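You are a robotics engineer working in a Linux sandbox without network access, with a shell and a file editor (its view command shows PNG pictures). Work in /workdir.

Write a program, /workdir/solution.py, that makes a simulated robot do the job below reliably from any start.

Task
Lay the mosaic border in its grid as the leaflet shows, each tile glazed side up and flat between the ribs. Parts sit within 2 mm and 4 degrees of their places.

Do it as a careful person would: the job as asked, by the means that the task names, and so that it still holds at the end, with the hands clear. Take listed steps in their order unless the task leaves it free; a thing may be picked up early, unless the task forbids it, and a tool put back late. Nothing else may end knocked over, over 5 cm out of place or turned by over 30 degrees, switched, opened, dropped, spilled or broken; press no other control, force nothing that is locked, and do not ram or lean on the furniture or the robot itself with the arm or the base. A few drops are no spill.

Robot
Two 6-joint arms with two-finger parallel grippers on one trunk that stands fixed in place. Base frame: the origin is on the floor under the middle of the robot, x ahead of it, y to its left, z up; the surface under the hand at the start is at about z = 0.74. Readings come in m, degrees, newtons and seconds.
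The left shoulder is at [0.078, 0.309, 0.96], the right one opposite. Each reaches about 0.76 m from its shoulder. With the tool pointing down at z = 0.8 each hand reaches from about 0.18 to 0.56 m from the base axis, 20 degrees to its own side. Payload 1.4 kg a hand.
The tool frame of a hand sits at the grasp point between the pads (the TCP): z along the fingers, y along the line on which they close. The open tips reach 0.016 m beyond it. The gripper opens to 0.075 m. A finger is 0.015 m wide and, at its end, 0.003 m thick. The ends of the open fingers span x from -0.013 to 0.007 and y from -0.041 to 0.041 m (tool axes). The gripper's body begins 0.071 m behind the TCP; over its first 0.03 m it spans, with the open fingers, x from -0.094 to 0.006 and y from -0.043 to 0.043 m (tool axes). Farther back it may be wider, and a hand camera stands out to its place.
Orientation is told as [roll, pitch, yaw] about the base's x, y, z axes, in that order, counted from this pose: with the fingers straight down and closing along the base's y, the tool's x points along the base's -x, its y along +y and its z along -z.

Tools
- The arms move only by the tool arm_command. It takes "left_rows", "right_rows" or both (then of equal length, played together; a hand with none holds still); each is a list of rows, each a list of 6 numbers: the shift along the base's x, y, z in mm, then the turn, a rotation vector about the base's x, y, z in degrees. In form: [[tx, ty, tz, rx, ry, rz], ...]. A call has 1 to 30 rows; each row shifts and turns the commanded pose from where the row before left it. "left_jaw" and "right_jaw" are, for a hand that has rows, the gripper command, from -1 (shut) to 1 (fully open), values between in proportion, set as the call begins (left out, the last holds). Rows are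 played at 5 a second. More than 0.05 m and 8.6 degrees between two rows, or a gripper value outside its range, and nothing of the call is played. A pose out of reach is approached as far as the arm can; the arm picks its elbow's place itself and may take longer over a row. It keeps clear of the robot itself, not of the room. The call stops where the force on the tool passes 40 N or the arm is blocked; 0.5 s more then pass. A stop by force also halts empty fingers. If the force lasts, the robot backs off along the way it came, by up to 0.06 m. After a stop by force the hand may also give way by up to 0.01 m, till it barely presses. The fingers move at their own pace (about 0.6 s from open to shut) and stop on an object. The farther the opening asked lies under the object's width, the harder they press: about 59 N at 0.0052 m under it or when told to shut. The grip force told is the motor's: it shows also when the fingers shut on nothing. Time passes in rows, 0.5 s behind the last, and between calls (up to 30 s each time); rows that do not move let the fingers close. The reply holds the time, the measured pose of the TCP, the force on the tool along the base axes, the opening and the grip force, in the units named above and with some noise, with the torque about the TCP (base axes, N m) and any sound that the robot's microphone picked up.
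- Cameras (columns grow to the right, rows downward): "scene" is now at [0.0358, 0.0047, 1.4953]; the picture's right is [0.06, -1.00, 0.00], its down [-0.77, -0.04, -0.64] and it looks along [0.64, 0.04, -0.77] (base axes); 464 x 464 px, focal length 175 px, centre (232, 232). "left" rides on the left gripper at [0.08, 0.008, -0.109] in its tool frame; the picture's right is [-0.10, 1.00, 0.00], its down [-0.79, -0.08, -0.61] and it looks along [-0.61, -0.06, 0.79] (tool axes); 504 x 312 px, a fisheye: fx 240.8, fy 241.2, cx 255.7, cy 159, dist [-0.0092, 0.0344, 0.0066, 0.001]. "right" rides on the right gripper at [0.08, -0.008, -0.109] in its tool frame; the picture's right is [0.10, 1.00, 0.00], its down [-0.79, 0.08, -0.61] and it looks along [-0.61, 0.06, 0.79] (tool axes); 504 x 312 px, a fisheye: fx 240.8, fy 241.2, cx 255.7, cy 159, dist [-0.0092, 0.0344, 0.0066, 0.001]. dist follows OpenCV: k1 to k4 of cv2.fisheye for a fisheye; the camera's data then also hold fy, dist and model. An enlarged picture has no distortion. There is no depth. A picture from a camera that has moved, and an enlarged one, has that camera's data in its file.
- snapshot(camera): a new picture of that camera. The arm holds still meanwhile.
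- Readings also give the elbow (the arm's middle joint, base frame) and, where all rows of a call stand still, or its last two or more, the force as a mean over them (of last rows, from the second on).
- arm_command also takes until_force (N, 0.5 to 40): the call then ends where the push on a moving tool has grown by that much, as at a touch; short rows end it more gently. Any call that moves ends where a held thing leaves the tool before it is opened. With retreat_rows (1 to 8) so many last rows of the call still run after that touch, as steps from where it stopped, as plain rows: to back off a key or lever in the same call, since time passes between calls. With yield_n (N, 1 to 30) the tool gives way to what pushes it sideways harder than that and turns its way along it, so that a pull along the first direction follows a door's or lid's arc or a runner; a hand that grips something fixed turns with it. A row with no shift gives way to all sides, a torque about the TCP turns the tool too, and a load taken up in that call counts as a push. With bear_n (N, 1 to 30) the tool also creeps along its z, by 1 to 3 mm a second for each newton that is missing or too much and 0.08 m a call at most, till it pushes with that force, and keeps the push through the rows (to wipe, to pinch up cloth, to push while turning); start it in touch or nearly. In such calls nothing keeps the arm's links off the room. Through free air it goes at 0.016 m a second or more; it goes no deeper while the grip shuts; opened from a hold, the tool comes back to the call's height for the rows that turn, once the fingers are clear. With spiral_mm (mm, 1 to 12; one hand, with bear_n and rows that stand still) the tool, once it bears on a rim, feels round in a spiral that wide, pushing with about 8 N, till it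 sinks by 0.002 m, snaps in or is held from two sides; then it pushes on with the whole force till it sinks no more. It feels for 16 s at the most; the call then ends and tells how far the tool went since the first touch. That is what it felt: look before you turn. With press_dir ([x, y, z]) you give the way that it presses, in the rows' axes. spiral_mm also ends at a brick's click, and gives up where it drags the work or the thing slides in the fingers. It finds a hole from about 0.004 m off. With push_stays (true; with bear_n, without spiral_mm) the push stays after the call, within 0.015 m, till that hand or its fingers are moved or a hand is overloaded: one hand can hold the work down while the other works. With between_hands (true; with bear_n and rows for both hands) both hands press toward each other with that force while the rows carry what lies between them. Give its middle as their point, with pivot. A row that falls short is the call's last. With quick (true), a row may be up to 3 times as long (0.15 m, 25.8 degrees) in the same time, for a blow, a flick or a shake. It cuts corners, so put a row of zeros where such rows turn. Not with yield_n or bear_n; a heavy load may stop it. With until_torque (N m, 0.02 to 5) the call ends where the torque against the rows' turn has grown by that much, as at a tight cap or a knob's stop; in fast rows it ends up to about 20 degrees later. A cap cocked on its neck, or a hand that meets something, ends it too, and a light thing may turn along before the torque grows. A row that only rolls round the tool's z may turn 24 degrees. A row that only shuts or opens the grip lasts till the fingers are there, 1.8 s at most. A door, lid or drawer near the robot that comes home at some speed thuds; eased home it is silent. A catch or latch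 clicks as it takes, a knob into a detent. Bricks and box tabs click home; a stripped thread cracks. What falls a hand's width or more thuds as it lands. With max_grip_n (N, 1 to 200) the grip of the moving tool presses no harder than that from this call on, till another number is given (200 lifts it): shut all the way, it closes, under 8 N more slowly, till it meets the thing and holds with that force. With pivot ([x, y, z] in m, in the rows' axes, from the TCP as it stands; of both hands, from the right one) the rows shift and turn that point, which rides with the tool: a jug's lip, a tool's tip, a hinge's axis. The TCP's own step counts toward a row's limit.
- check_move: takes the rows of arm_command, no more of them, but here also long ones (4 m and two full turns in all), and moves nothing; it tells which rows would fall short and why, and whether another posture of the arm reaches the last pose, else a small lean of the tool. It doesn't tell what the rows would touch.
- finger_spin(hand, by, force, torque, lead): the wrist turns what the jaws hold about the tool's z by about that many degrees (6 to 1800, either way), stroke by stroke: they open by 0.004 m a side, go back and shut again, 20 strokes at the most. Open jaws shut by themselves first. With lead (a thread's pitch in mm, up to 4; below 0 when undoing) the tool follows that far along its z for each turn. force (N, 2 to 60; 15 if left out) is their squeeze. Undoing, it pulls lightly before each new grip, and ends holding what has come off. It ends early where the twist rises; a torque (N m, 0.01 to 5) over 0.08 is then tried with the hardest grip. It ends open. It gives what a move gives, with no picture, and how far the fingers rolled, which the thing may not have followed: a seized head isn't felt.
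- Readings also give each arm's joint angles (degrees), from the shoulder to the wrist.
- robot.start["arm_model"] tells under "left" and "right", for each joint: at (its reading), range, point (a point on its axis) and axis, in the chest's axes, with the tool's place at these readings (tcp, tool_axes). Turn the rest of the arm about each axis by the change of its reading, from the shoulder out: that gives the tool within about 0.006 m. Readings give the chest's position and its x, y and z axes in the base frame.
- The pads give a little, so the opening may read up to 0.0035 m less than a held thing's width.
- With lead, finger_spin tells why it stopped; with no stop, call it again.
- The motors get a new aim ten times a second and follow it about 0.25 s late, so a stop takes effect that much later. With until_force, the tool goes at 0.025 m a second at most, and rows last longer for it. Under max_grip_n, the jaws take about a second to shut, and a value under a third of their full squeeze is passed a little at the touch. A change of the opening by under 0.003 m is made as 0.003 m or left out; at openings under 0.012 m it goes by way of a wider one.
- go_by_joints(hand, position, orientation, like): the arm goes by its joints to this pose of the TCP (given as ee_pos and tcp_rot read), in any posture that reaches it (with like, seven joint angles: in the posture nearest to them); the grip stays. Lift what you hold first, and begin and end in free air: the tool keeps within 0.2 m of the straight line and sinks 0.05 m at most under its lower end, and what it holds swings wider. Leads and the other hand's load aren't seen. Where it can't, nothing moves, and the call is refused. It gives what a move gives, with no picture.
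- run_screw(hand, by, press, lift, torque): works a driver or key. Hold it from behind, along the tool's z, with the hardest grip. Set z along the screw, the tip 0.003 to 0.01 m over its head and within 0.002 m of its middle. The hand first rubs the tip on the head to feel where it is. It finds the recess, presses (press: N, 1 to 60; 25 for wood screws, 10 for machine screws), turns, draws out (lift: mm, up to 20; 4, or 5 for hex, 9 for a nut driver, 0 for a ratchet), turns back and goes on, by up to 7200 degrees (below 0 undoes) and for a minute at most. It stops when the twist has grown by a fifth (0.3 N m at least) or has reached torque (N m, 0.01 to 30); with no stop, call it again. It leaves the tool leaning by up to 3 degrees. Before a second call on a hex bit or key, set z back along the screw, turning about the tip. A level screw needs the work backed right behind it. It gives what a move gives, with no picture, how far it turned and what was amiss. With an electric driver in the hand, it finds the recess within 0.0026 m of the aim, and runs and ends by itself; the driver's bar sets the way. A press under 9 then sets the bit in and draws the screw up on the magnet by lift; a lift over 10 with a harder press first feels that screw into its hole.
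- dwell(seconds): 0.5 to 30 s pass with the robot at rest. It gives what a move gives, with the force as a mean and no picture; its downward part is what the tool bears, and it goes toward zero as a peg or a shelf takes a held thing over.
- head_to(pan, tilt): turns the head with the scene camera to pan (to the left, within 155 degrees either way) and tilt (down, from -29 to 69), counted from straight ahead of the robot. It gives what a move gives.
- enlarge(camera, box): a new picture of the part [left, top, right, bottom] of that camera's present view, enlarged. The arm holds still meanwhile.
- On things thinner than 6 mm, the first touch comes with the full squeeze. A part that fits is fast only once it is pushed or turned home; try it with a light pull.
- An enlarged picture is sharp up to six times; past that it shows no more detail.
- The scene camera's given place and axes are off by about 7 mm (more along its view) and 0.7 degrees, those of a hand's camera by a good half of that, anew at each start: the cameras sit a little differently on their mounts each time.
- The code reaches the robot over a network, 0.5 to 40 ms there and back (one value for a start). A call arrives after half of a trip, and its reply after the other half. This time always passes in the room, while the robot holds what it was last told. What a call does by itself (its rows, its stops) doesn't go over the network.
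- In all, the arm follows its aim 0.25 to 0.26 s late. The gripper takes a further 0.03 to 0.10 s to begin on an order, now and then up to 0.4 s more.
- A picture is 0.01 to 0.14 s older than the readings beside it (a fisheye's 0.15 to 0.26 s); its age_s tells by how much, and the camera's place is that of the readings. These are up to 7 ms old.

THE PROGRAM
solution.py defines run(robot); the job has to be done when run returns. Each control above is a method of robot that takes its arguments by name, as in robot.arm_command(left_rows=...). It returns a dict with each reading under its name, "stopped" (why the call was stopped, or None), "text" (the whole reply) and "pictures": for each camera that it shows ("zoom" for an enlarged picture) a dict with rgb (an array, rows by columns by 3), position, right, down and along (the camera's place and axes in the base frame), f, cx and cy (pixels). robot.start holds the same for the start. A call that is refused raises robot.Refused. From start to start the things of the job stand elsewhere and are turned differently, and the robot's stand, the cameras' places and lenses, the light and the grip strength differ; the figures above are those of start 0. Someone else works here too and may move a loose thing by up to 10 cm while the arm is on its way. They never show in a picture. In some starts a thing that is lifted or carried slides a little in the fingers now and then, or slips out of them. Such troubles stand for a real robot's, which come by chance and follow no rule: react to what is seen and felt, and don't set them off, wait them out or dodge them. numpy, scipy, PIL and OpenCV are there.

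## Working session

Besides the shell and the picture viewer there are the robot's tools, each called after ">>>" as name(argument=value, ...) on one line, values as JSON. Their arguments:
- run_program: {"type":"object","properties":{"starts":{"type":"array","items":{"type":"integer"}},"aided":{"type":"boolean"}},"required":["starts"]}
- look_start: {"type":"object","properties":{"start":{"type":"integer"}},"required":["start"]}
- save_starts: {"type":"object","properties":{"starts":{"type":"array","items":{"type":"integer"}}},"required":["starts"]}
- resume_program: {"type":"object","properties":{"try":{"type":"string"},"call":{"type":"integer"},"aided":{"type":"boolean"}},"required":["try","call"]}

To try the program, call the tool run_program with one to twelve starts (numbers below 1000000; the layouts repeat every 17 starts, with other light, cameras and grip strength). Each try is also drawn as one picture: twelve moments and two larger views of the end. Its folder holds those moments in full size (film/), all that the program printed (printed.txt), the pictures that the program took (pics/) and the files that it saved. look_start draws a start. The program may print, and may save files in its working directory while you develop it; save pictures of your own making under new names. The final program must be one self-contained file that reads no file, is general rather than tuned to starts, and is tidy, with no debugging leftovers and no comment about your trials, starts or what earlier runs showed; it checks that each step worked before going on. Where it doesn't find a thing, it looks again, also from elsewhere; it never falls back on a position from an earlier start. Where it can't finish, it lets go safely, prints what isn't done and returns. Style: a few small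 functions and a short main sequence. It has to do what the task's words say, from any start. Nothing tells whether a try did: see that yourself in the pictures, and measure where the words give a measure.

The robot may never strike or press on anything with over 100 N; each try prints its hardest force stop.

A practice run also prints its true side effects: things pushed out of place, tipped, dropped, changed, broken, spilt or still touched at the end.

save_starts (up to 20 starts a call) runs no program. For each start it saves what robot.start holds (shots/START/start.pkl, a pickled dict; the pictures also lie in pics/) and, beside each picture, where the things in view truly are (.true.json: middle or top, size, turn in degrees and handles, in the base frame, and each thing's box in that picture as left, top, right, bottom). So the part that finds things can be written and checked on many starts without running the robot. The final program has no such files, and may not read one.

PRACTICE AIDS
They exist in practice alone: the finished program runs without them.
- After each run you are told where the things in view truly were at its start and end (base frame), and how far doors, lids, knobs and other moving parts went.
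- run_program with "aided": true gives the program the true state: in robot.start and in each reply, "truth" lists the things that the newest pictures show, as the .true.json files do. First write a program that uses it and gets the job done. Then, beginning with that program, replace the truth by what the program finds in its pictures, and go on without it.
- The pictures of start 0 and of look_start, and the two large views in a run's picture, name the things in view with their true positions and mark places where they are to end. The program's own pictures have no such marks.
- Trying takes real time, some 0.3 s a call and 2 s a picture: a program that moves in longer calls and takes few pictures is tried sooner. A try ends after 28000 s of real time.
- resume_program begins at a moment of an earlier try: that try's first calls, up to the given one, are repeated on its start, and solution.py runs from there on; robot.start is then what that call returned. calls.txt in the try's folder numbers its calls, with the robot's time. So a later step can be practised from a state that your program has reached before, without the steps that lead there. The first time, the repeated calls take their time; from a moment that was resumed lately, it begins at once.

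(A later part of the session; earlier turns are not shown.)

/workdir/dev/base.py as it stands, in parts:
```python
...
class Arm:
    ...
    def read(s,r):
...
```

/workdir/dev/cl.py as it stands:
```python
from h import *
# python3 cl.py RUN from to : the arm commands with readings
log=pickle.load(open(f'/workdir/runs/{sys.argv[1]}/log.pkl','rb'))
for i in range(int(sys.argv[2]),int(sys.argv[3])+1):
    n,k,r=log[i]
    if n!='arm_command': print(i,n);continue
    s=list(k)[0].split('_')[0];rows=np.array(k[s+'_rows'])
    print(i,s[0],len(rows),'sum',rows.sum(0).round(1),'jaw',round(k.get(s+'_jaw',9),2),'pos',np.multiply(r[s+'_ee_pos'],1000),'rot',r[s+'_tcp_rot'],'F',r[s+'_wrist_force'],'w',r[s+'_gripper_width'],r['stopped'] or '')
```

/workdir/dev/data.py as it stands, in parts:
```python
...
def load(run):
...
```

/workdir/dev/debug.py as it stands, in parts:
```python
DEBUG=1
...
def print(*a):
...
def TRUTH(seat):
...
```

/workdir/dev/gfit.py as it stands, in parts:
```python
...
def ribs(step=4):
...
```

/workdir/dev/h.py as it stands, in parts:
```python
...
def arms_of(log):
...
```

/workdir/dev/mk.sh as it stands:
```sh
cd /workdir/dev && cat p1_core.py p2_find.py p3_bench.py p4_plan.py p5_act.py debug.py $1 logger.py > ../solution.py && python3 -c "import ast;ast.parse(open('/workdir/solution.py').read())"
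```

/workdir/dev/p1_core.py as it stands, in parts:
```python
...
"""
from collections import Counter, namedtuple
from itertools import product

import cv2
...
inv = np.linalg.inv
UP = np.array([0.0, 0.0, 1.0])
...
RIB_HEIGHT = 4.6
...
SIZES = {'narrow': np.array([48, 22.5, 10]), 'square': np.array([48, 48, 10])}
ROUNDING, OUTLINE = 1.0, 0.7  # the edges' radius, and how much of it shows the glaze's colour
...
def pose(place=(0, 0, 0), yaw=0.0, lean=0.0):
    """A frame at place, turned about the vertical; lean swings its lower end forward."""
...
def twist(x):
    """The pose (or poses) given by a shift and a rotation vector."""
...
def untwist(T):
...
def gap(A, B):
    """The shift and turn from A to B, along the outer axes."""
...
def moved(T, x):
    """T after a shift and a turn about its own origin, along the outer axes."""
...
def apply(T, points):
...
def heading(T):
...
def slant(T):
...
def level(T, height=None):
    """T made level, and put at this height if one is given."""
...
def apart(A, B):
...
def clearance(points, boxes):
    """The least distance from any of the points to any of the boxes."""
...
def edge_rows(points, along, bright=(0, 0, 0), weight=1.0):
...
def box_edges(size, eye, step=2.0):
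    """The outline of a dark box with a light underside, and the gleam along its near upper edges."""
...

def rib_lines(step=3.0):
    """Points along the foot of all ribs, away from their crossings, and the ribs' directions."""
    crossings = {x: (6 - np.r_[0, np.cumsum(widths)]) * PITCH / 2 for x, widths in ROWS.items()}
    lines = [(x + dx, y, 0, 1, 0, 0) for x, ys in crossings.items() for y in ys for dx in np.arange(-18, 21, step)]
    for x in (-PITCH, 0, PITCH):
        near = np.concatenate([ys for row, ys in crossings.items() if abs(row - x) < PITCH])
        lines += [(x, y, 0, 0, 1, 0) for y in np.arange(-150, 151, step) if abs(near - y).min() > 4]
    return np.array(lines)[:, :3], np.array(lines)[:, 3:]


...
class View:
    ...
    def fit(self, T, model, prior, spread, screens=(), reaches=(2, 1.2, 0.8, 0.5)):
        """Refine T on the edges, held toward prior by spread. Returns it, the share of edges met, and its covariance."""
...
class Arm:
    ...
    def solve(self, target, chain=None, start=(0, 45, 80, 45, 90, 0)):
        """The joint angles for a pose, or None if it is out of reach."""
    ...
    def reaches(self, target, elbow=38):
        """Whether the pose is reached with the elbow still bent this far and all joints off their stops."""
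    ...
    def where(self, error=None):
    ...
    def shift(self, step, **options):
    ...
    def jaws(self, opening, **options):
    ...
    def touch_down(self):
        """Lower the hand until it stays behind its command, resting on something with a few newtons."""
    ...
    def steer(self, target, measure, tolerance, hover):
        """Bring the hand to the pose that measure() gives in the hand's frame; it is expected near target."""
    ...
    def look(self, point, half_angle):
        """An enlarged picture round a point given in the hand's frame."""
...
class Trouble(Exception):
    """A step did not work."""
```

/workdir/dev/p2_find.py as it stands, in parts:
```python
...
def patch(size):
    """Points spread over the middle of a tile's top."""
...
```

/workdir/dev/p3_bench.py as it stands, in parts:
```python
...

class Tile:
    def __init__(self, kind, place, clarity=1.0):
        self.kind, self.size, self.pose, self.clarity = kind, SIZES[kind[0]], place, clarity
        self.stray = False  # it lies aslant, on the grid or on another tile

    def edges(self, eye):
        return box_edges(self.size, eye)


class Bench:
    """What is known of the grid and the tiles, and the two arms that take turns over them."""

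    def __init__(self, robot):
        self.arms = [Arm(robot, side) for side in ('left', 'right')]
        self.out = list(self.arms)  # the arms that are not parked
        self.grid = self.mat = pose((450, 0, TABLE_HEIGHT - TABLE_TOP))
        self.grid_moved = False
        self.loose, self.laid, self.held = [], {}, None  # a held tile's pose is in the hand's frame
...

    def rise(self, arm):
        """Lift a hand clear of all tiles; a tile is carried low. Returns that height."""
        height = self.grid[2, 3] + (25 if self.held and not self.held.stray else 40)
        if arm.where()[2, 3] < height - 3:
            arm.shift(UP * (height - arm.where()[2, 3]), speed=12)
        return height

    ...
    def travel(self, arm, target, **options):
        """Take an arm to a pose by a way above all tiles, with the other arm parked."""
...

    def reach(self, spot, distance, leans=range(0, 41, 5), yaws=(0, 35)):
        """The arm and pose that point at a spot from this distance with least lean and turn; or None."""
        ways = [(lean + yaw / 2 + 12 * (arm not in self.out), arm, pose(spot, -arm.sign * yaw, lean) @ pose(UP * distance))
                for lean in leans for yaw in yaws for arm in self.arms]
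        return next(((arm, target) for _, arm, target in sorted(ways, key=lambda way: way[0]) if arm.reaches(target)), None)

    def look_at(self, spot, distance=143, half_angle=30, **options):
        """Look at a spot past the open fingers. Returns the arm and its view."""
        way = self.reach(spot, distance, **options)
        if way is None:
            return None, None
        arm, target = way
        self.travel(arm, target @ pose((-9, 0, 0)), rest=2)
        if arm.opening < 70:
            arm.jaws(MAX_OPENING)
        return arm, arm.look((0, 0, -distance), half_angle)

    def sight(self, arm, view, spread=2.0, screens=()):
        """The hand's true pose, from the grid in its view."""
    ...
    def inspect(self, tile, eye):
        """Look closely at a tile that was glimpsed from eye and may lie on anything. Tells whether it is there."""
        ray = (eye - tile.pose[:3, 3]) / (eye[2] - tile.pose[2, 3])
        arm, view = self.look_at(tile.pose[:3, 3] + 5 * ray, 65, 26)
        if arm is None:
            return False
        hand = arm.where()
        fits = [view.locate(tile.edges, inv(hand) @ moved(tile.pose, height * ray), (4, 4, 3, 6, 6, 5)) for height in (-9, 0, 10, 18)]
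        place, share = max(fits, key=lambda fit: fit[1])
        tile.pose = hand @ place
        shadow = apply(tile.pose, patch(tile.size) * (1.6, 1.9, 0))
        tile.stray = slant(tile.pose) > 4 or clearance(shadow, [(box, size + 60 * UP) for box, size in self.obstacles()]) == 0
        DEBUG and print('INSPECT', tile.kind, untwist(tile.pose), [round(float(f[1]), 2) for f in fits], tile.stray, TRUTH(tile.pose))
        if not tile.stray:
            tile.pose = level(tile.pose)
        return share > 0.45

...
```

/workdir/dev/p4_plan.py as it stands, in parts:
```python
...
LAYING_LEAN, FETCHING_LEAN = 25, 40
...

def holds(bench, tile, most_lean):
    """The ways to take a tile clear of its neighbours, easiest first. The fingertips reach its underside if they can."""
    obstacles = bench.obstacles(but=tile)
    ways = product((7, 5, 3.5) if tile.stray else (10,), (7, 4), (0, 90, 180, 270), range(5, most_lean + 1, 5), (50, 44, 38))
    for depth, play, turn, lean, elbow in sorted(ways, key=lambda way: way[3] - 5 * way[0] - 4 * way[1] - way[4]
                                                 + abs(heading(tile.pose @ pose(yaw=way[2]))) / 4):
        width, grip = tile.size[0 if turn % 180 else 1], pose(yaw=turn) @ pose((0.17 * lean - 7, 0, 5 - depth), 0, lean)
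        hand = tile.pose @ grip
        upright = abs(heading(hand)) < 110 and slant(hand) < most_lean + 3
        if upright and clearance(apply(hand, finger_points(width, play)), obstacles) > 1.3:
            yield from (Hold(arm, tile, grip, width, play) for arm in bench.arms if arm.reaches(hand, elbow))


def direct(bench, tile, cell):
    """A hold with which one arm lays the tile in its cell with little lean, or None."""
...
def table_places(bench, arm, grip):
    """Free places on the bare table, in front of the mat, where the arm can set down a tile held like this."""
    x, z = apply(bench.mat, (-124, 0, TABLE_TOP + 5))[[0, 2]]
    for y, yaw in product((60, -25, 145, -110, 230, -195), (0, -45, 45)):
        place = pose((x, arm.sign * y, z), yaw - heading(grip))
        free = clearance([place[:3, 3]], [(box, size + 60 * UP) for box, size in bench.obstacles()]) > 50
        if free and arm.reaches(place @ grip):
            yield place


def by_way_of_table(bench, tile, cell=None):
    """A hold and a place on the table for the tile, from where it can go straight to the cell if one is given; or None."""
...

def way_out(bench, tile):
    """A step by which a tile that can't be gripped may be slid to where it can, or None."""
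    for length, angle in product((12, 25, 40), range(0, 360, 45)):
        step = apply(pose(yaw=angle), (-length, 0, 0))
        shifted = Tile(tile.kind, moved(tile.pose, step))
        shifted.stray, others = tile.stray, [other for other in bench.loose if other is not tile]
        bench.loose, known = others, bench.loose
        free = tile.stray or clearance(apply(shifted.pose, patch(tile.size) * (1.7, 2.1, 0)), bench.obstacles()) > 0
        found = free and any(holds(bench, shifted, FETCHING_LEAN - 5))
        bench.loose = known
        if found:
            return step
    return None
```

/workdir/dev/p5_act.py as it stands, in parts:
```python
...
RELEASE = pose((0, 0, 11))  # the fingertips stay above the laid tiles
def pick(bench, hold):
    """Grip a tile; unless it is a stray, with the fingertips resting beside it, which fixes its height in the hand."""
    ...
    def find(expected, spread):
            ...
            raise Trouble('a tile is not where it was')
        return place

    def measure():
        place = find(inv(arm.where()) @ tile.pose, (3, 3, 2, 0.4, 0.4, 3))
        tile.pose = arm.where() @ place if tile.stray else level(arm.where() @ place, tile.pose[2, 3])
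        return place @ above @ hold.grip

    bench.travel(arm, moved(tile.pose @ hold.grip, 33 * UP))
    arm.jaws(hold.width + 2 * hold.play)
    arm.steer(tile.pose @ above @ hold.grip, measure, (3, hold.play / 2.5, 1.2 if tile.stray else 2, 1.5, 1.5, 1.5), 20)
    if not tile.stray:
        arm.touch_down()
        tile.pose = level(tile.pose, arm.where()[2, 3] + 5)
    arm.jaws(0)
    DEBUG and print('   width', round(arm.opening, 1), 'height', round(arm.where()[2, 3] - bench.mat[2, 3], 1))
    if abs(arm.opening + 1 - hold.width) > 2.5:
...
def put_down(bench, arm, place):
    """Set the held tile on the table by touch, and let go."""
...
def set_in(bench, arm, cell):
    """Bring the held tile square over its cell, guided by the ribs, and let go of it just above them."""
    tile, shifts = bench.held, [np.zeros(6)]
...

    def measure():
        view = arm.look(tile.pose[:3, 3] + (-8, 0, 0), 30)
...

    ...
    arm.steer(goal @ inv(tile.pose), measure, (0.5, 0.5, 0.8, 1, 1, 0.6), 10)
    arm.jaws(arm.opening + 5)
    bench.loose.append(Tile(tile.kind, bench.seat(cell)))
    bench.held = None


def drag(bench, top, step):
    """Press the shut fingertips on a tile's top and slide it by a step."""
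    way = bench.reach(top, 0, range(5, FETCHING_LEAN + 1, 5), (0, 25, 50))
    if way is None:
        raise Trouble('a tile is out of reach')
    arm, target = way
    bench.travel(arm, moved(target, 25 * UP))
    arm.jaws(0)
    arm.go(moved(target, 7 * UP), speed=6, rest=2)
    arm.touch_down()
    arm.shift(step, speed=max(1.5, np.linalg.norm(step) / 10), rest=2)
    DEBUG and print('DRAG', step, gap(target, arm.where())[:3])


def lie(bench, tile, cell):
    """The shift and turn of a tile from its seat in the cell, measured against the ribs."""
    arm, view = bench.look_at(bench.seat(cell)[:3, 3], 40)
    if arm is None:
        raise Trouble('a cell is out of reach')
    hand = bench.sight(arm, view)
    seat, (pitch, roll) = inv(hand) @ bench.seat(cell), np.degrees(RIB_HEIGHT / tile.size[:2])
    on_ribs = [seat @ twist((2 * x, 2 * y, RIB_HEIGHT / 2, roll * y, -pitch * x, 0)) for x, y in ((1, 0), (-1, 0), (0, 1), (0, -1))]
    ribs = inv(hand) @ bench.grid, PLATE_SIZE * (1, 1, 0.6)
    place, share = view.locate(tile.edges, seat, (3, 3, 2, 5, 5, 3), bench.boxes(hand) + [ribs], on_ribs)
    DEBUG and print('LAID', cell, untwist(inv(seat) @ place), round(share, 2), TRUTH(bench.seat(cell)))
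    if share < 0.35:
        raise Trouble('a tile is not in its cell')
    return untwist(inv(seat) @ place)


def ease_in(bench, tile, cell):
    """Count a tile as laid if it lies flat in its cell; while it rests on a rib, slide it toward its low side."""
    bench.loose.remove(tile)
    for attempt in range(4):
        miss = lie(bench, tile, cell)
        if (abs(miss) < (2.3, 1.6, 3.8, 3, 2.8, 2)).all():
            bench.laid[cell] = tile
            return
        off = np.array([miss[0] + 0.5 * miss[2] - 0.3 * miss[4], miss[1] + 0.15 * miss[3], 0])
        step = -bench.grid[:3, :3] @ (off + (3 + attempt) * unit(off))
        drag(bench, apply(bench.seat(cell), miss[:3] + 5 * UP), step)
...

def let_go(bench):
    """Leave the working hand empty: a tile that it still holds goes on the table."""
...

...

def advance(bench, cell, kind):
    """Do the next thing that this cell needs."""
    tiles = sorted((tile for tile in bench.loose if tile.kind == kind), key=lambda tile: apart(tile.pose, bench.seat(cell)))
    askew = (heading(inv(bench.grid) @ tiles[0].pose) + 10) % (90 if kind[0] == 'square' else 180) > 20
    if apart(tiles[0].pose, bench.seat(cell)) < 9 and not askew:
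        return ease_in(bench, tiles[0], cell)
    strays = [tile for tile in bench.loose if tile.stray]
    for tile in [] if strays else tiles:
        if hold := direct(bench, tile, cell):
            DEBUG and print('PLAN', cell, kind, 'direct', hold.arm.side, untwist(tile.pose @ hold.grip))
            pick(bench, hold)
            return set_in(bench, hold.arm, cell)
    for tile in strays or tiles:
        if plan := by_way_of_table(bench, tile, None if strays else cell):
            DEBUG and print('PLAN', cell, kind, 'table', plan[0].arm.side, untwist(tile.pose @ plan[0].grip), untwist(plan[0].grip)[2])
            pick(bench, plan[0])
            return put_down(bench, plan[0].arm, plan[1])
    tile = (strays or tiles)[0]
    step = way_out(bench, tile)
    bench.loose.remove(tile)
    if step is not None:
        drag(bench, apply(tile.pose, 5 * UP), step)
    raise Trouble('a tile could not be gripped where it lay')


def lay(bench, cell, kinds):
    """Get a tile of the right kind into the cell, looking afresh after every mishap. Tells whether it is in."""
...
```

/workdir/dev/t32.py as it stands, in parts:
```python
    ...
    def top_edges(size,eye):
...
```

```bash
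cd /workdir/dev; cp p*.py /tmp/; python3 - <<'E'
s=open('p1_core.py').read()
s=s.replace('''def rib_lines(step=3.0):''','''def top_edges(size, eye):
    """The rim of a tile's top at a grazing look, where the top shines brighter than the near side."""
    rows = []
    for k, side in product((0, 1), (-1, 1)):
        out, along = side * np.eye(3)[k], np.eye(3)[1 - k]
        run = np.linspace(-1, 1, 16)[:, None] * (size[1 - k] / 2 - 2.5) * along
        near = (eye - out * size / 2) @ out > 60
        rows.append(edge_rows((out + UP) * (size / 2 - ROUNDING + OUTLINE) + run, along, UP * near, 0.2 if k else 1))
    return np.concatenate(rows)


def rib_lines(step=3.0):''')
open('p1_core.py','w').write(s)

s=open('p4_plan.py').read()
s=s.replace("(7, 5, 3.5) if tile.stray else (10,)","range(2, 10) if tile.stray else (10,)")
old=s[s.index("def holds("):s.index("    ways = product(")]
s=s.replace(old,'''def holds(bench, tile, most_lean):
    """The ways to take a tile clear of its neighbours, easiest first. The fingertips go as deep as they can."""
    obstacles = bench.obstacles(but=tile)
''')
old=s[s.index("def way_out"):]
s=s.replace(old,'''def way_out(bench, tile):
    """A step by which a tile, struck off the loose ones, may be slid to where it can be gripped; or None."""
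    for length, angle in product((12, 25, 40), range(0, 360, 45)):
        step = apply(pose(yaw=angle), (-length, 0, 0))
        shifted = replace(tile, pose=moved(tile.pose, step))
        if (tile.stray or not bench.overlaps(shifted)) and any(holds(bench, shifted, FETCHING_LEAN - 5)):
            return step
    return None
''')
s=s.replace("free = clearance([place[:3, 3]], [(box, size + 60 * UP) for box, size in bench.obstacles()]) > 50","free = bench.room([place[:3, 3]]) > 50")
open('p4_plan.py','w').write(s)

s=open('p1_core.py').read()
s=s.replace("from collections import Counter, namedtuple\n","from collections import Counter, namedtuple\nfrom dataclasses import dataclass, replace\n")
open('p1_core.py','w').write(s)

s=open('p3_bench.py').read()
old=s[s.index("class Tile:"):s.index("class Bench")]
s=s.replace(old,'''@dataclass(eq=False)
class Tile:
    kind: tuple  # its shape and colour
    pose: np.ndarray
    clarity: float = 1.0
    stray: bool = False  # it lies aslant, on the grid or on another tile

    @property
    def size(self):
        return SIZES[self.kind[0]]

    def edges(self, eye):
        return box_edges(self.size, eye)

    def rim(self, eye):
        return top_edges(self.size, eye)


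''')
s=s.replace('''    def rise(self, arm):''','''    def room(self, points):
        """How far the points are from the grid and the tiles, seen from above."""
        return clearance(points, [(box, size + 60 * UP) for box, size in self.obstacles()])

    def overlaps(self, tile):
        return self.room(apply(tile.pose, patch(tile.size) * (1.6, 1.9, 0))) == 0

    def rise(self, arm):''')
old=s[s.index("        shadow = apply("):s.index("        DEBUG and print('INSPECT'")]
s=s.replace(old,"        tile.stray = slant(tile.pose) > 4 or self.overlaps(tile)\n")
s+='''
    def review(self):
        """Look over the mosaic, and strike off the laid tiles whose colour doesn't show in their cells."""
        for cell, tile in list(self.laid.items()):
            if cell in (0, 4):
                pass
'''[:0]
open('p3_bench.py','w').write(s)

s=open('p5_act.py').read()
old=s[s.index("    def measure():\n        place = find("):s.index("    bench.travel(arm, moved(tile.pose @ hold.grip, 33 * UP))")]
s=s.replace(old,'''    def measure():
        hand = arm.where()
        place = hand @ find(inv(hand) @ tile.pose, (3, 3, 2, 0.4, 0.4, 3))
        tile.pose = moved(place if tile.stray else level(place), UP * (tile.pose[2, 3] - place[2, 3]))
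        return inv(hand) @ (tile.pose if tile.stray else place) @ above @ hold.grip

''')
s=s.replace('''    arm.jaws(arm.opening + 5)
    bench.loose.append(Tile(tile.kind, bench.seat(cell)))
''','''    arm.jaws(arm.opening + 5)
''')
old=s[s.index("def drag("):s.index("def let_go")]
s=s.replace(old,'''def drag(bench, top, step):
    """Press the shut fingertips on a tile's top and slide it by a step, or until it sinks."""
    arm, target = bench.reach(top, 7, range(5, FETCHING_LEAN + 1, 5), (0, 25, 50))
    if arm is None:
        raise Trouble('a tile is out of reach')
    bench.travel(arm, moved(target, 18 * UP))
    arm.jaws(0)
    arm.steer(target, lambda: inv(arm.where()) @ target, (3, 2, 3, 3, 3, 3), 0)
    arm.touch_down()
    start, length = arm.read, np.linalg.norm(step)
    for _ in range(int(length / 3) + 5):
        arm.shift(3 * step / length, speed=1.5, rest=2)
        gone = gap(start, arm.read)
        if gone[:3] @ step > length ** 2 or gone[2] < -1.2:
            break
    DEBUG and print('DRAG', step, gone[:3], gap(target, arm.where())[:3])


def rib_under(bench, tile, cell):
    """The side of its cell on whose rib a tile rests, as x and y; both are zero if it lies flat between the ribs."""
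    top = apply(bench.seat(cell), 5 * UP)
    arm, view = bench.look_at(top, 35, leans=(35, 40, 30))
    if arm is None:
        raise Trouble('a cell is out of reach')
    hand = bench.sight(arm, view, 3, [(inv(arm.where()) @ bench.seat(cell), tile.size)])
    view, (pitch, roll) = arm.look(apply(inv(hand), top), 13), np.degrees(RIB_HEIGHT / tile.size[:2])
    shares = {}
    for x, y in product((0, -1, 1), repeat=2):
        rest = twist((2.2 * x, 2.2 * y, RIB_HEIGHT / 2 * (abs(x) + abs(y)), roll * y * (not x), -pitch * x * (not y), 0))
        rest = inv(hand) @ bench.seat(cell) @ rest
        shares[x, y] = view.fit(rest, tile.rim, rest, (0.7, 0.7, 0.5, 0.7, 0.7, 0.7), reaches=(1.5, 1, 0.7, 0.5))[1]
    side = max(shares, key=lambda side: shares[side] - 0.12 * any(side))
    DEBUG and print('LAID', cell, side, round(shares[0, 0], 2), round(max(list(shares.values())[1:]), 2), TRUTH(bench.seat(cell)))
    if shares[side] < 0.45:
        raise Trouble('a tile is not in its cell')
    return side


def ease_in(bench, tile, cell):
    """Count a tile as laid once it lies flat in its cell; while it rests on a rib, slide it off."""
    for _ in range(4):
        side = rib_under(bench, tile, cell)
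        if not any(side):
            bench.laid[cell] = tile
            return
        drag(bench, apply(bench.seat(cell), 7 * UP), bench.grid[:3, :2] @ side * -4)
    raise Trouble('a tile does not go into its cell')


''')
old=s[s.index("def advance("):s.index("def lay(")]
s=s.replace(old,'''def advance(bench, cell, kind):
    """Do the next thing that this cell needs. Stray tiles are first cleared away to the table."""
    seat, strays = bench.seat(cell), [tile for tile in bench.loose if tile.stray]
    tiles = sorted(strays or (tile for tile in bench.loose if tile.kind == kind), key=lambda tile: apart(tile.pose, seat))
    for tile in tiles:
        if not tile.stray and (hold := direct(bench, tile, cell)):
            DEBUG and print('PLAN', cell, kind, 'direct', hold.arm.side, untwist(tile.pose @ hold.grip))
            pick(bench, hold)
            set_in(bench, hold.arm, cell)
            return ease_in(bench, tile, cell)
    for tile in tiles:
        if plan := by_way_of_table(bench, tile, None if tile.stray else cell):
            DEBUG and print('PLAN', cell, kind, 'table', plan[0].arm.side, untwist(tile.pose @ plan[0].grip), untwist(plan[0].grip)[2])
            pick(bench, plan[0])
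            return put_down(bench, plan[0].arm, plan[1])
    tile = tiles[0]
    bench.loose.remove(tile)
    if tile.kind == kind and apart(tile.pose, seat) < 6:
        return ease_in(bench, tile, cell)
    if (step := way_out(bench, tile)) is not None:
        drag(bench, apply(tile.pose, 5 * UP), step)
    raise Trouble('a tile could not be gripped where it lay')


''')
open('p5_act.py','w').write(s)

s=open('p3_bench.py').read()
old=s[s.index("    def reach(self"):s.index("        self.travel(arm, target @ pose((-9, 0, 0)), rest=2)")]
s=s.replace(old,'''    def reach(self, spot, distance, leans=range(0, 41, 5), yaws=(0, 35)):
        """The arm and the pose that point at a spot from this distance, with a lean early in the list; or two Nones."""
        ways = [(5 * rank + yaw / 2 + 12 * (arm not in self.out), arm, pose(spot, -arm.sign * yaw, lean) @ pose(UP * distance))
                for rank, lean in enumerate(leans) for yaw in yaws for arm in self.arms]
        ways.sort(key=lambda way: way[0])
        return next(((arm, target) for _, arm, target in ways if arm.reaches(target)), (None, None))

    def look_at(self, spot, distance=143, half_angle=30, **options):
        """Look at a spot past the open fingers. Returns the arm and its view, or two Nones."""
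        arm, target = self.reach(spot, distance, **options)
        if arm is None:
            return None, None
''')
open('p3_bench.py','w').write(s)
E
cat > sab3.py <<'E'
# drop tiles on purpose somewhere along the carry, and set some in off-centre
_set_in=set_in;_done=set();_rng=np.random.default_rng(11)
def set_in(bench,arm,cell):
    global RELEASE
    if not _done: _rng.random(int(abs(bench.mat[1,3])*7))
    first=cell not in _done;_done.add(cell);RELEASE=pose((0,0,11))
    if first and _rng.random()<0.6:
        tile=bench.held;goal=bench.seat(cell)@RELEASE@pose(yaw=90*round(heading(tile.pose)/90));end=moved(goal@inv(tile.pose),18*UP)
        bench.rise(arm);here=arm.where();f=min(1,_rng.uniform(0.15,1.15))
        bench.travel(arm,moved(here,f*gap(here,end)));arm.jaws(arm.opening+6);arm.jaws(0)
        arm.look((0,0,0),30);print('SABOTAGE drop',cell,round(f,2),TRUTH(arm.where()))
        raise Trouble('dropped')
    if first and _rng.random()<0.6:
        a=np.radians(45*_rng.choice([0,0,0,1,7,2,6,4]));r=_rng.uniform(2.1,2.8);RELEASE=pose((r*np.cos(a),r*np.sin(a),11),_rng.normal());print('SABOTAGE off',cell,RELEASE[:2,3])
    _set_in(bench,arm,cell)
E
bash mk.sh sab3.py; cat > sm.sh <<'E'
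for r in "$@"; do echo $r; grep -E "^[0-9]+ (SABO|LAID|INSPECT|DRAG|Cell|PLAN.*table|Stop|While|Not|REVIEW)" /workdir/runs/$r/debug.txt | sed "s/SABOTAGE/S/;s/, /,/g;s/'truth',//;s/'//g;s/  */ /g" | cut -c1-170; done
E
```

```text
(no output)
```

>>> run_program(starts=[5], aided=true)

```text
start 5: the program ran to its end; ended at 1499 s after 1031 calls; force stops 20, the hardest at 49 N; side effects: none; picture: runs/021_start5/film.png
truly, at the start (base frame, m): mosaic grid middle [0.46, -0.02, 0.756], turned -90.0 degrees; square mosaic tile middle [0.505, -0.242, 0.754], turned -89.0 degrees; narrow mosaic tile middle [0.401, 0.267, 0.754], turned 30.0 degrees; square mosaic tile middle [0.589, -0.324, 0.754], turned -91.0 degrees; narrow mosaic tile middle [0.505, 0.202, 0.754], turned -86.0 degrees; square mosaic tile middle [0.587, -0.12, 0.754], turned -87.0 degrees; narrow mosaic tile middle [0.403, -0.342, 0.754], turned 0.0 degrees; square mosaic tile middle [0.505, -0.324, 0.754], turned -91.0 degrees; narrow mosaic tile middle [0.589, 0.202, 0.754], turned -90.0 degrees; square mosaic tile middle [0.505, 0.284, 0.754], turned -89.0 degrees; square mosaic tile middle [0.587, 0.08, 0.754], turned -94.0 degrees; narrow mosaic tile middle [0.421, -0.242, 0.754], turned -90.0 degrees; square mosaic tile middle [0.421, 0.202, 0.754], turned -92.0 degrees; narrow mosaic tile middle [0.569, -0.028, 0.754], turned 9.0 degrees; square mosaic tile middle [0.589, 0.284, 0.754], turned -93.0 degrees; square mosaic tile middle [0.589, -0.242, 0.754], turned -89.0 degrees
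truly, at the end (base frame, m): mosaic grid middle [0.401, -0.031, 0.756], turned -71.0 degrees; square mosaic tile middle [0.45, -0.141, 0.774], turned -81.0 degrees; narrow mosaic tile middle [0.398, 0.063, 0.764], turned 109.0 degrees; square mosaic tile middle [0.338, 0.082, 0.764], turned -71.0 degrees; narrow mosaic tile middle [0.423, -0.009, 0.764], turned -71.0 degrees; square mosaic tile middle [0.435, -0.045, 0.764], turned -71.0 degrees; narrow mosaic tile middle [0.448, -0.081, 0.764], turned -71.0 degrees; square mosaic tile middle [0.461, -0.117, 0.764], turned -161.0 degrees; narrow mosaic tile middle [0.473, -0.153, 0.764], turned -71.0 degrees; square mosaic tile middle [0.41, 0.027, 0.764], turned -71.0 degrees; square mosaic tile middle [0.353, 0.036, 0.77], turned -81.0 degrees; narrow mosaic tile middle [0.422, -0.176, 0.767], turned -142.0 degrees; square mosaic tile middle [0.385, 0.099, 0.764], turned -71.0 degrees; narrow mosaic tile middle [0.321, -0.255, 0.751], turned 4.0 degrees; square mosaic tile middle [0.313, -0.054, 0.745], turned -70.0 degrees; square mosaic tile middle [0.365, -0.251, 0.75], turned -85.0 degrees
LEAFLET True
TILES 15 Counter()
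Not done: cells [10, 11, 12, 13, 14, 15], counted from the back left.
```

```bash
cd /workdir; bash dev/sm.sh 021_start5 | head -120
```

```text
021_start5
67 S drop 0 0.17 ([0.43,0.186,0.754],-91.0,0)
67 Cell 1: dropped
75 INSPECT (square,yellow) [433.96 199.73 752.47 0.59 0.49 -6.29] [0.57,0.74,0.52,0.54] False ([0.43,0.186,0.754],-91.0,0)
97 LAID 0 (0,0) 0.8 0.55 ([0.489,0.108,0.764],-90.0,0)
108 S off 1 [1.85 1.85]
124 LAID 1 (0,0) 0.87 0.79 ([0.488,0.069,0.764],90.0,0)
141 S drop 2 0.75 ([0.485,0.09,0.774],-91.0,0)
141 Cell 3: dropped
149 INSPECT (square,green) [480.18 98.77 776.61 -0.07 0.66 -6.35] [0.5,0.58,0.56,0.68] True ([0.485,0.09,0.774],-91.0,0)
149 PLAN 2 (square,green) table left [474.87 99.35 772.68 -0.63 -9.33 -6.33] -4.0
196 LAID 2 (0,0) 0.85 0.49 ([0.489,0.031,0.764],-90.0,0)
209 S off 3 [2.66 0. ]
223 LAID 3 (1,0) 0.48 0.89 ([0.49,-0.007,0.766],-89.0,6)
236 DRAG [-3.98 0.36 -0. ] [-5.28 -0.21 -1.26] [-6.11 -0.91 -7.58]
241 LAID 3 (0,0) 0.82 0.5 ([0.488,-0.008,0.764],-90.0,0)
259 S drop 4 0.17 ([0.565,-0.108,0.754],-87.0,0)
259 Cell 5: dropped
267 INSPECT (square,red) [ 543.84 -107.01 753.08 -0.1 0.27 -2.39] [0.69,0.88,0.71,0.6] False ([0.565,-0.108,0.754],-87.0,0)
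294 LAID 4 (0,0) 0.75 0.4 ([0.489,-0.046,0.764],-90.0,0)
305 Cell 6: a tile is not where it was
331 S drop 5 0.88 ([0.47,-0.082,0.768],-90.0,0)
331 Cell 6: dropped
339 INSPECT (narrow,yellow) [449.52 -71.63 772.08 0.49 0.86 -4.69] [0.4,0.53,0.58,0.7] True ([0.47,-0.082,0.768],-90.0,0)
339 PLAN 5 (narrow,yellow) table right [443.36 -71.11 770.17 0.29 -4.13 -4.71] -2.0
384 LAID 5 (0,0) 0.89 0.45 ([0.488,-0.084,0.764],-90.0,0)
400 S drop 6 1 ([0.488,-0.121,0.766],-88.0,5)
400 Cell 7: dropped
408 INSPECT (square,black) [ 464.63 -113.88 767.13 1.29 0.56 -4.98] [0.68,0.61,0.73,0.69] True ([0.488,-0.121,0.766],-88.0,5)
408 PLAN 6 (square,black) table right [ 458.53 -113.42 770.2 1.07 -4.43 -5.03] 3.0
415 Cell 7: the fingers missed a tile
423 INSPECT (square,black) [ 464.77 -114.02 765.72 0.25 2.86 -4.97] [0.56,0.68,0.7,0.8] True ([0.488,-0.122,0.764],-90.0,0)
423 PLAN 6 (square,black) table right [ 464.28 -120.16 766.7 6.12 -2.03 84.83] 1.0
463 LAID 6 (0,0) 0.97 0.5 ([0.488,-0.122,0.764],180.0,0)
463 PLAN 7 (narrow,green) table left [586.53 203.54 747.56 -0.9 -19.99 -5.08] -5.0
504 S drop 7 0.47 ([0.368,-0.057,0.75],-105.0,12)
504 Cell 8: dropped
514 INSPECT (narrow,green) [349.24 -35.61 754.34 -9.75 -0.26 159.71] [0.38,0.81,0.51,0.45] True ([0.368,-0.057,0.75],-105.0,12)
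514 PLAN 7 (narrow,green) table left [343.98 -33.58 749.64 -0.69 -11.86 -20.02] -4.0
555 LAID 7 (0,0) 0.9 0.48 ([0.489,-0.16,0.764],-90.0,0)
555 PLAN 8 (square,green) table right [ 544.62 -324.17 748.07 -0.96 -19.98 -5.47] -5.0
591 S drop 8 1 ([0.435,0.11,0.768],-90.0,0)
591 Cell 9: dropped
599 INSPECT (square,green) [433.04 122.77 770.52 0.15 1.05 -4.66] [0.41,0.61,0.72,0.79] True ([0.435,0.11,0.768],-90.0,0)
599 PLAN 8 (square,green) table left [426.83 123.28 766.63 -0.06 -3.95 -4.67] -4.0
643 LAID 8 (0,0) 0.96 0.49 ([0.437,0.107,0.764],-90.0,0)
656 S off 9 [-2.32 0. ]
660 Cell 10: the grid is not where it was
666 Cell 10: a pose is out of the left arms reach
669 Cell 10: a pose is out of the left arms reach
671 Cell 10: a pose is out of the left arms reach
673 Cell 10: a pose is out of the left arms reach
675 Cell 10: a pose is out of the left arms reach
677 Cell 10: a pose is out of the left arms reach
679 Cell 10: a pose is out of the left arms reach
681 Cell 10: a pose is out of the left arms reach
683 Cell 10: a pose is out of the left arms reach
685 Cell 10: a pose is out of the left arms reach
687 Cell 10: a pose is out of the left arms reach
689 Cell 10: a pose is out of the left arms reach
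691 Cell 10: a pose is out of the left arms reach
693 Cell 10: a pose is out of the left arms reach
695 Cell 10: a pose is out of the left arms reach
697 Cell 10: a pose is out of the left arms reach
699 Cell 10: a pose is out of the left arms reach
701 Cell 10: a pose is out of the left arms reach
703 Cell 10: a pose is out of the left arms reach
720 S drop 10 0.22 ([0.42,-0.179,0.767],-114.0,8)
720 Cell 11: dropped
723 Cell 11: a pose is out of the right arms reach
725 Cell 11: a pose is out of the right arms reach
727 Cell 11: a pose is out of the right arms reach
729 Cell 11: a pose is out of the right arms reach
731 Cell 11: a pose is out of the right arms reach
733 Cell 11: a pose is out of the right arms reach
735 Cell 11: a pose is out of the right arms reach
737 Cell 11: a pose is out of the right arms reach
739 Cell 11: a pose is out of the right arms reach
741 Cell 11: a pose is out of the right arms reach
743 Cell 11: a pose is out of the right arms reach
745 Cell 11: a pose is out of the right arms reach
747 Cell 11: a pose is out of the right arms reach
749 Cell 11: a pose is out of the right arms reach
751 Cell 11: a pose is out of the right arms reach
753 Cell 11: a pose is out of the right arms reach
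755 Cell 11: a pose is out of the right arms reach
757 Cell 11: a pose is out of the right arms reach
759 Cell 11: a pose is out of the right arms reach
777 S drop 11 0.4 ([0.453,-0.122,0.764],-161.0,0)
777 Cell 12: dropped
780 Cell 12: a pose is out of the right arms reach
782 Cell 12: a pose is out of the right arms reach
784 Cell 12: a pose is out of the right arms reach
786 Cell 12: a pose is out of the right arms reach
788 Cell 12: a pose is out of the right arms reach
790 Cell 12: a pose is out of the right arms reach
792 Cell 12: a pose is out of the right arms reach
794 Cell 12: a pose is out of the right arms reach
796 Cell 12: a pose is out of the right arms reach
798 Cell 12: a pose is out of the right arms reach
800 Cell 12: a pose is out of the right arms reach
802 Cell 12: a pose is out of the right arms reach
804 Cell 12: a pose is out of the right arms reach
806 Cell 12: a pose is out of the right arms reach
808 Cell 12: a pose is out of the right arms reach
810 Cell 12: a pose is out of the right arms reach
812 Cell 12: a pose is out of the right arms reach
814 Cell 12: a pose is out of the right arms reach
816 Cell 12: a pose is out of the right arms reach
816 PLAN 12 (narrow,black) table right [553.44 -28.09 748.21 0.99 -29.99 3.69] -5.0
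831 Cell 13: stopped in row 4 (right hand): the force on the tool passed its limit at 41 N (the readings are from after the stop); the commanded pose is now the measured 
834 Cell 13: stopped in row 5 (right hand): the force on the tool passed its limit at 44 N (the readings are from after the stop); the commanded pose is now the measured 
839 Cell 13: stopped in row 3 (right hand): the force on the tool passed its limit at 42 N (the readings are from after the stop); the commanded pose is now the measured 
843 Cell 13: stopped in row 4 (right hand): the force on the tool passed its limit at 44 N (the readings are from after the stop); the commanded pose is now the measured 
847 Cell 13: stopped in row 3 (right hand): the force on the tool passed its limit at 44 N (the readings are from after the stop); the commanded pose is now the measured 
851 Cell 13: stopped in row 4 (right hand): the force on the tool passed its limit at 45 N (the readings are from after the stop); the commanded pose is now the measured 
855 Cell 13: stopped in row 4 (right hand): the force on the tool passed its limit at 43 N (the readings are from after the stop); the commanded pose is now the measured 
859 Cell 13: stopped in row 5 (right hand): the force on the tool passed its limit at 45 N (the readings are from after the stop); the commanded pose is now the measured 
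863 Cell 13: stopped in row 3 (right hand): the force on the tool passed its limit at 41 N (the readings are from after the stop); the commanded pose is now the measured 
867 Cell 13: stopped in row 5 (right hand): the force on the tool passed its limit at 44 N (the readings are from after the stop); the commanded pose is now the measured 
```

```bash
cd /workdir/dev; awk '$1>=640 && $1<=670' ../runs/021_start5/debug.txt | cut -c1-170; python3 cl.py 021_start5 641 668 | cut -c1-200; python3 - <<'E'
from h import *
log,zs=data.load('021_start5')
for i in range(636,668):
    tr=log[i][2].get('truth')
    if tr and log[i][0]=='enlarge': print(i,[(t['centre'],t['yaw']) for t in tr if 'grid' in t['name']])
E
python3 ov.py 021_start5 4 0.8 642 648 660 665
```

```text
642    grid [ 0.52  0.84  3.99 -0.12 -0.    0.08] 0.79
643 LAID 8 (0, 0) 0.96 0.49 ('truth', [0.437, 0.107, 0.764], -90.0, 0)
643 PLAN 9 ('square', 'brown') direct left [574.86  81.08 748.67  -1.69 -24.96  -7.62]
648    tile [ 7.05 -1.23  2.29 -0.03  0.16 -1.15] 0.58 tips 25.0 brown
648    steer 20 [ 8.86 -0.1  -2.04  0.13 -0.07 -1.08]
650    tile [ 1.14  0.34  2.81 -0.08  0.03  0.06] 0.67 tips 22.1 brown
650    steer 20 [ 1.65 -0.73  0.94 -0.04  0.07  0.03]
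652    tile [-0.13 -0.35  2.38 -0.11  0.11 -0.19] 0.64 tips 4.7 brown
652    steer 0 [-1.15  0.09 -1.68  0.05  0.23 -0.22]
653    touch 0.8051136916735686
654    touch 3.105760956703307
655    width 46.7 height -9.0
656    tile [ 0.43 -0.1  -0.    0.    0.    0.23] 0.66 tips 0.0 black
656 SABOTAGE off 9 [-2.32  0.  ]
660    held [ 0.4  -0.06 -0.21  0.01  0.14 -0.21] 0.81 0.1
660    grid [ 0.12 -0.65  0.43  0.    0.02  0.04] 0.09
660 Cell 10: the grid is not where it was
663    touch 2.0272350090261853
664    touch 3.6389605842721267
664    table -4.3
666 Cell 10: a pose is out of the left arm's reach
669 Cell 10: a pose is out of the left arm's reach
641 l 4 sum [0. 0. 0. 0. 0. 0.] jaw 1.0 pos [406.4 109.8 811.1] rot [5.2, -32.8, -1.8] F [0.1, 0.2, 0.0] w 0.075 
642 enlarge
643 enlarge
644 l 2 sum [0.  0.  3.7 0.  0.  0. ] jaw 9 pos [406.6 109.  812.4] rot [5.2, -32.9, -1.9] F [0.5, 0.1, -1.0] w 0.075 
645 l 8 sum [169.5 -28.1 -17.3  -0.7  10.7  -7.5] jaw 9 pos [577.4  80.6 801.3] rot [3.4, -22.9, -8.1] F [0.4, -0.2, 0.8] w 0.075 
646 l 4 sum [0. 0. 0. 0. 0. 0.] jaw 0.65 pos [576.1  80.9 798. ] rot [3.5, -22.6, -8.2] F [-1.3, 0.3, -0.4] w 0.0619 
647 l 12 sum [ -0.1   0.1 -10.    0.    0.    0. ] jaw 9 pos [577.   80.8 789. ] rot [3.2, -22.3, -8.6] F [-1.1, 0.3, 0.9] w 0.0619 
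648 enlarge
649 l 13 sum [ 8.8  0.5 -2.3  0.1 -0.  -1.1] jaw 9 pos [585.2  82.1 786.3] rot [3.3, -22.5, -9.7] F [-2.3, 0.4, 0.4] w 0.0619 
650 enlarge
651 l 13 sum [  1.4  -0.5 -19.1  -0.    0.1   0. ] jaw 9 pos [587.6  81.3 768.4] rot [3.2, -22.6, -9.6] F [-1.6, 0.7, 0.1] w 0.0619 
652 enlarge
653 l 6 sum [ 0.  0. -6.  0.  0.  0.] jaw 9 pos [586.8  81.6 763.2] rot [3.5, -22.5, -9.7] F [-1.9, 0.9, 4.4] w 0.0619 
654 l 4 sum [ 0.  0. -3.  0.  0.  0.] jaw 9 pos [586.4  82.2 762.5] rot [3.5, -22.4, -9.7] F [-1.4, 0.3, 7.8] w 0.0619 
655 l 4 sum [0. 0. 0. 0. 0. 0.] jaw -1.0 pos [587.4  81.5 762.7] rot [3.6, -22.7, -9.7] F [-0.5, -0.2, 7.5] w 0.0467 
656 enlarge
657 l 4 sum [ 0.  0. 34.  0.  0.  0.] jaw 9 pos [585.3  83.2 786.5] rot [3.7, -22.1, -9.8] F [0.9, -1.3, -1.3] w 0.0467 
658 l 8 sum [-154.7  -19.9   15.7    0.6   -0.8    1.8] jaw 9 pos [434.7  63.8 805. ] rot [4.7, -24.0, -7.9] F [-1.1, -0.1, -0.5] w 0.0467 
659 l 10 sum [-0.1  0.1 -8.   0.   0.  -0. ] jaw 9 pos [430.3  62.1 798.9] rot [4.1, -22.8, -8.1] F [0.1, 0.0, 0.6] w 0.0467 
660 enlarge
661 l 3 sum [0. 0. 0. 0. 0. 0.] jaw 9 pos [430.3  62.1 798.8] rot [4.1, -22.8, -8.1] F [-0.5, 0.0, 0.4] w 0.0467 
662 l 8 sum [-100.6  -16.1  -29.1    0.6   -0.7    6.9] jaw 9 pos [334.6  46.3 778. ] rot [5.6, -25.1, -1.7] F [-6.1, -0.7, 20.6] w 0.0467 
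663 l 6 sum [ 0.  0. -6.  0.  0.  0.] jaw 9 pos [335.3  47.8 774. ] rot [6.5, -25.5, -2.3] F [-9.1, -1.6, 27.8] w 0.0467 
664 l 4 sum [ 0.  0. -3.  0.  0.  0.] jaw 9 pos [336.   48.  772.6] rot [6.8, -25.8, -2.5] F [-8.9, 0.1, 31.6] w 0.0467 
665 l 4 sum [0. 0. 0. 0. 0. 0.] jaw 0.57 pos [336.2  43.7 771.9] rot [5.7, -26.0, -2.2] F [-7.6, -1.6, 29.9] w 0.0587 
666 l 5 sum [ 0.   0.  44.7  0.   0.   0. ] jaw 9 pos [332.   46.1 803.5] rot [5.4, -24.3, -1.6] F [-0.3, -0.6, -0.5] w 0.0587 
667 l 3 sum [0. 0. 0. 0. 0. 0.] jaw 9 pos [332.1  46.  803.6] rot [5.3, -24.3, -1.6] F [0.4, -0.5, 0.0] w 0.0587 
668 l 4 sum [0. 0. 0. 0. 0. 0.] jaw 0.78 pos [331.8  45.7 803.5] rot [5.1, -24.1, -1.5] F [-0.5, -0.6, 0.1] w 0.0669 
637 [([0.46, -0.02, 0.756], -90.0)]
642 [([0.46, -0.02, 0.756], -90.0)]
643 [([0.46, -0.02, 0.756], -90.0)]
648 [([0.46, -0.02, 0.756], -90.0)]
650 [([0.46, -0.02, 0.756], -90.0)]
652 [([0.46, -0.02, 0.756], -90.0)]
656 [([0.46, -0.02, 0.756], -90.0)]
660 [([0.393, -0.035, 0.756], -71.0)]
```

View /workdir/pics/m.png

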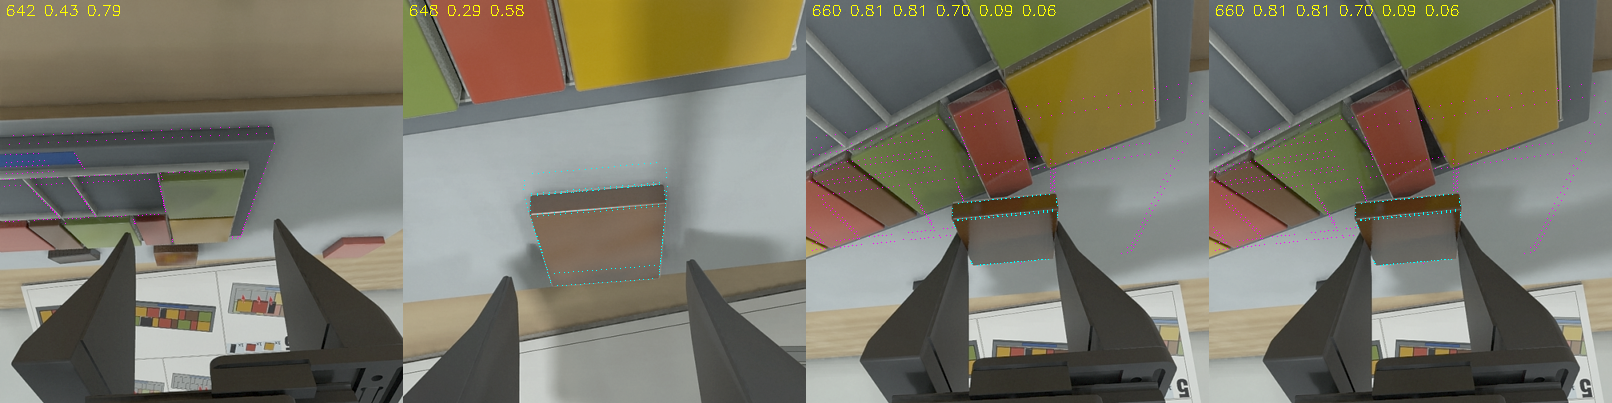

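```bash
cd /workdir/dev; awk '$1>=294 && $1<=325' ../runs/021_start5/debug.txt | cut -c1-170; cat > t33.py <<'E'
from h import *
import glob
out=[]
for d in sorted(glob.glob('/workdir/runs/01[7-9]_*')+glob.glob('/workdir/runs/02*_*')):
    log=pickle.load(open(d+'/log.pkl','rb'));cmd={s:np.multiply(log[0][2][s+'_ee_pos'],1000) for s in('left','right')}
    for i,(n,k,r) in enumerate(log):
        for s in cmd:
            if n=='arm_command' and s+'_rows' in k and 'text' in r:
                rows=np.array(k[s+'_rows'])[:,:3];cmd[s]=cmd[s]+rows.sum(0);p=np.multiply(r[s+'_ee_pos'],1000)
                if r['stopped'] or 'out of reach' in r['text']: cmd[s]=p;continue
                mv=rows.sum(0)
                if np.hypot(*mv[:2])>60 and p[2]<830: out.append((mv[0],p[2]-cmd[s][2],r[s+'_gripper_width']<.05,p[0]))
                elif np.hypot(*mv[:2])<.1 and mv[2]>20 and 10<r[s+'_gripper_width']*1000<50: out.append((np.nan,p[2]-cmd[s][2],1,p[0]))
o=np.array(out)
for name,m in(('back',o[:,0]<-30),('side',abs(o[:,0])<30),('out',o[:,0]>30),('lift',np.isnan(o[:,0]))): print(name,m.sum(),np.percentile(o[m,1],[0,2,50,98,100]))
log,zs=data.load('021_start5');a=arms_of(log)['left'];print(a.limits.T)
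for x,y,z,lean in ((400,60,220,5),(380,200,220,10),(400,-60,220,15),(320,120,220,0),(400,60,200,15),(380,60,200,15),(380,200,200,15),(380,-60,200,20),(300,120,200,10)): print(x,y,z,lean,a.solve(pose((x,y,740+z),0,lean)),a.reaches(pose((x,y,740+z),0,lean)))
E
python3 t33.py
```

```text
294 LAID 4 (0, 0) 0.75 0.4 ('truth', [0.489, -0.046, 0.764], -90.0, 0)
294 PLAN 5 ('narrow', 'yellow') direct right [ 361.   -332.86  749.53    3.71   -4.05   84.94]
299    tile [-1.58 -1.25 -1.2   0.   -0.   -0.18] 0.51 tips 24.2 yellow
299    steer 20 [ 2.55 -1.89 -1.21  0.12  0.24 -0.38]
301    tile [ 0.12 -0.1  -1.88  0.01  0.03  0.07] 0.48 tips 3.9 yellow
301    steer 0 [ 0.29 -0.2  -0.88 -0.04 -0.03 -0.04]
302    touch 0.8091377678058507
303    touch 3.0373638608899682
304    width 21.5 height -13.1
305    tile [-0.18  0.13  0.   -0.    0.    0.04] 0.29 tips -0.0 yellow
305 Cell 6: a tile is not where it was
309    touch -1.3003649955269339
310    touch -1.2899670794238318
311    touch 0.3103492817001552
312    touch 2.520796953666263
313    touch 5.0424742443848345
313    table -21.4
314 PLAN 5 ('narrow', 'yellow') direct right [317.47 -59.26 739.45   0.01  -5.     0.26]
319    tile [-1.11  1.27 -0.53  0.    0.06  0.15] 0.89 tips 24.5 yellow
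319    steer 20 [ 1.94  1.34 -1.48  0.16 -0.05  0.06]
321    tile [-0.35  0.39 -0.36 -0.01  0.06  0.08] 0.63 tips 2.4 yellow
321    steer 0 [-0.59  0.62  0.56 -0.14 -0.16 -0.08]
322    touch 2.420765878065822
323    touch 5.0314303733936185
324    width 21.5 height -21.6
325    tile [-0.09  0.17 -0.    0.    0.   -0.01] 0.52 tips -0.0 yellow
back 120 [-7.22 -5.52  0.4   8.68 11.2 ]
side 65 [-4.52 -3.17  1.2   6.46  7.55]
out 239 [-5.08 -3.71  1.22  7.69 10.43]
lift 187 [-10.02  -7.62  -3.14   4.52   7.85]
[[-148.  -88.    2.  -88.    2. -118.]
 [ 173.  118.  175.   88.  178.  118.]]
400 60 220 5 [32.64 41.66 47.68 86.46 92.7  32.54] False
380 200 220 10 [16.48 15.05 87.22 68.15 92.83 16.24] True
400 -60 220 15 None False
320 120 220 0 [30.08 19.3  82.81 77.91 90.   30.08] False
400 60 200 15 [35.07 29.53 71.5  66.62 98.55 34.15] True
380 60 200 15 [36.71 25.58 77.36 64.96 98.9  35.77] True
380 200 200 15 [17.27 10.34 97.65 57.67 94.41 16.72] True
380 -60 200 20 [ 49.69  45.94  44.69  76.14 105.12  47.93] False
300 120 200 10 [ 34.87   7.19 101.15  63.44  95.7   34.46] True
```

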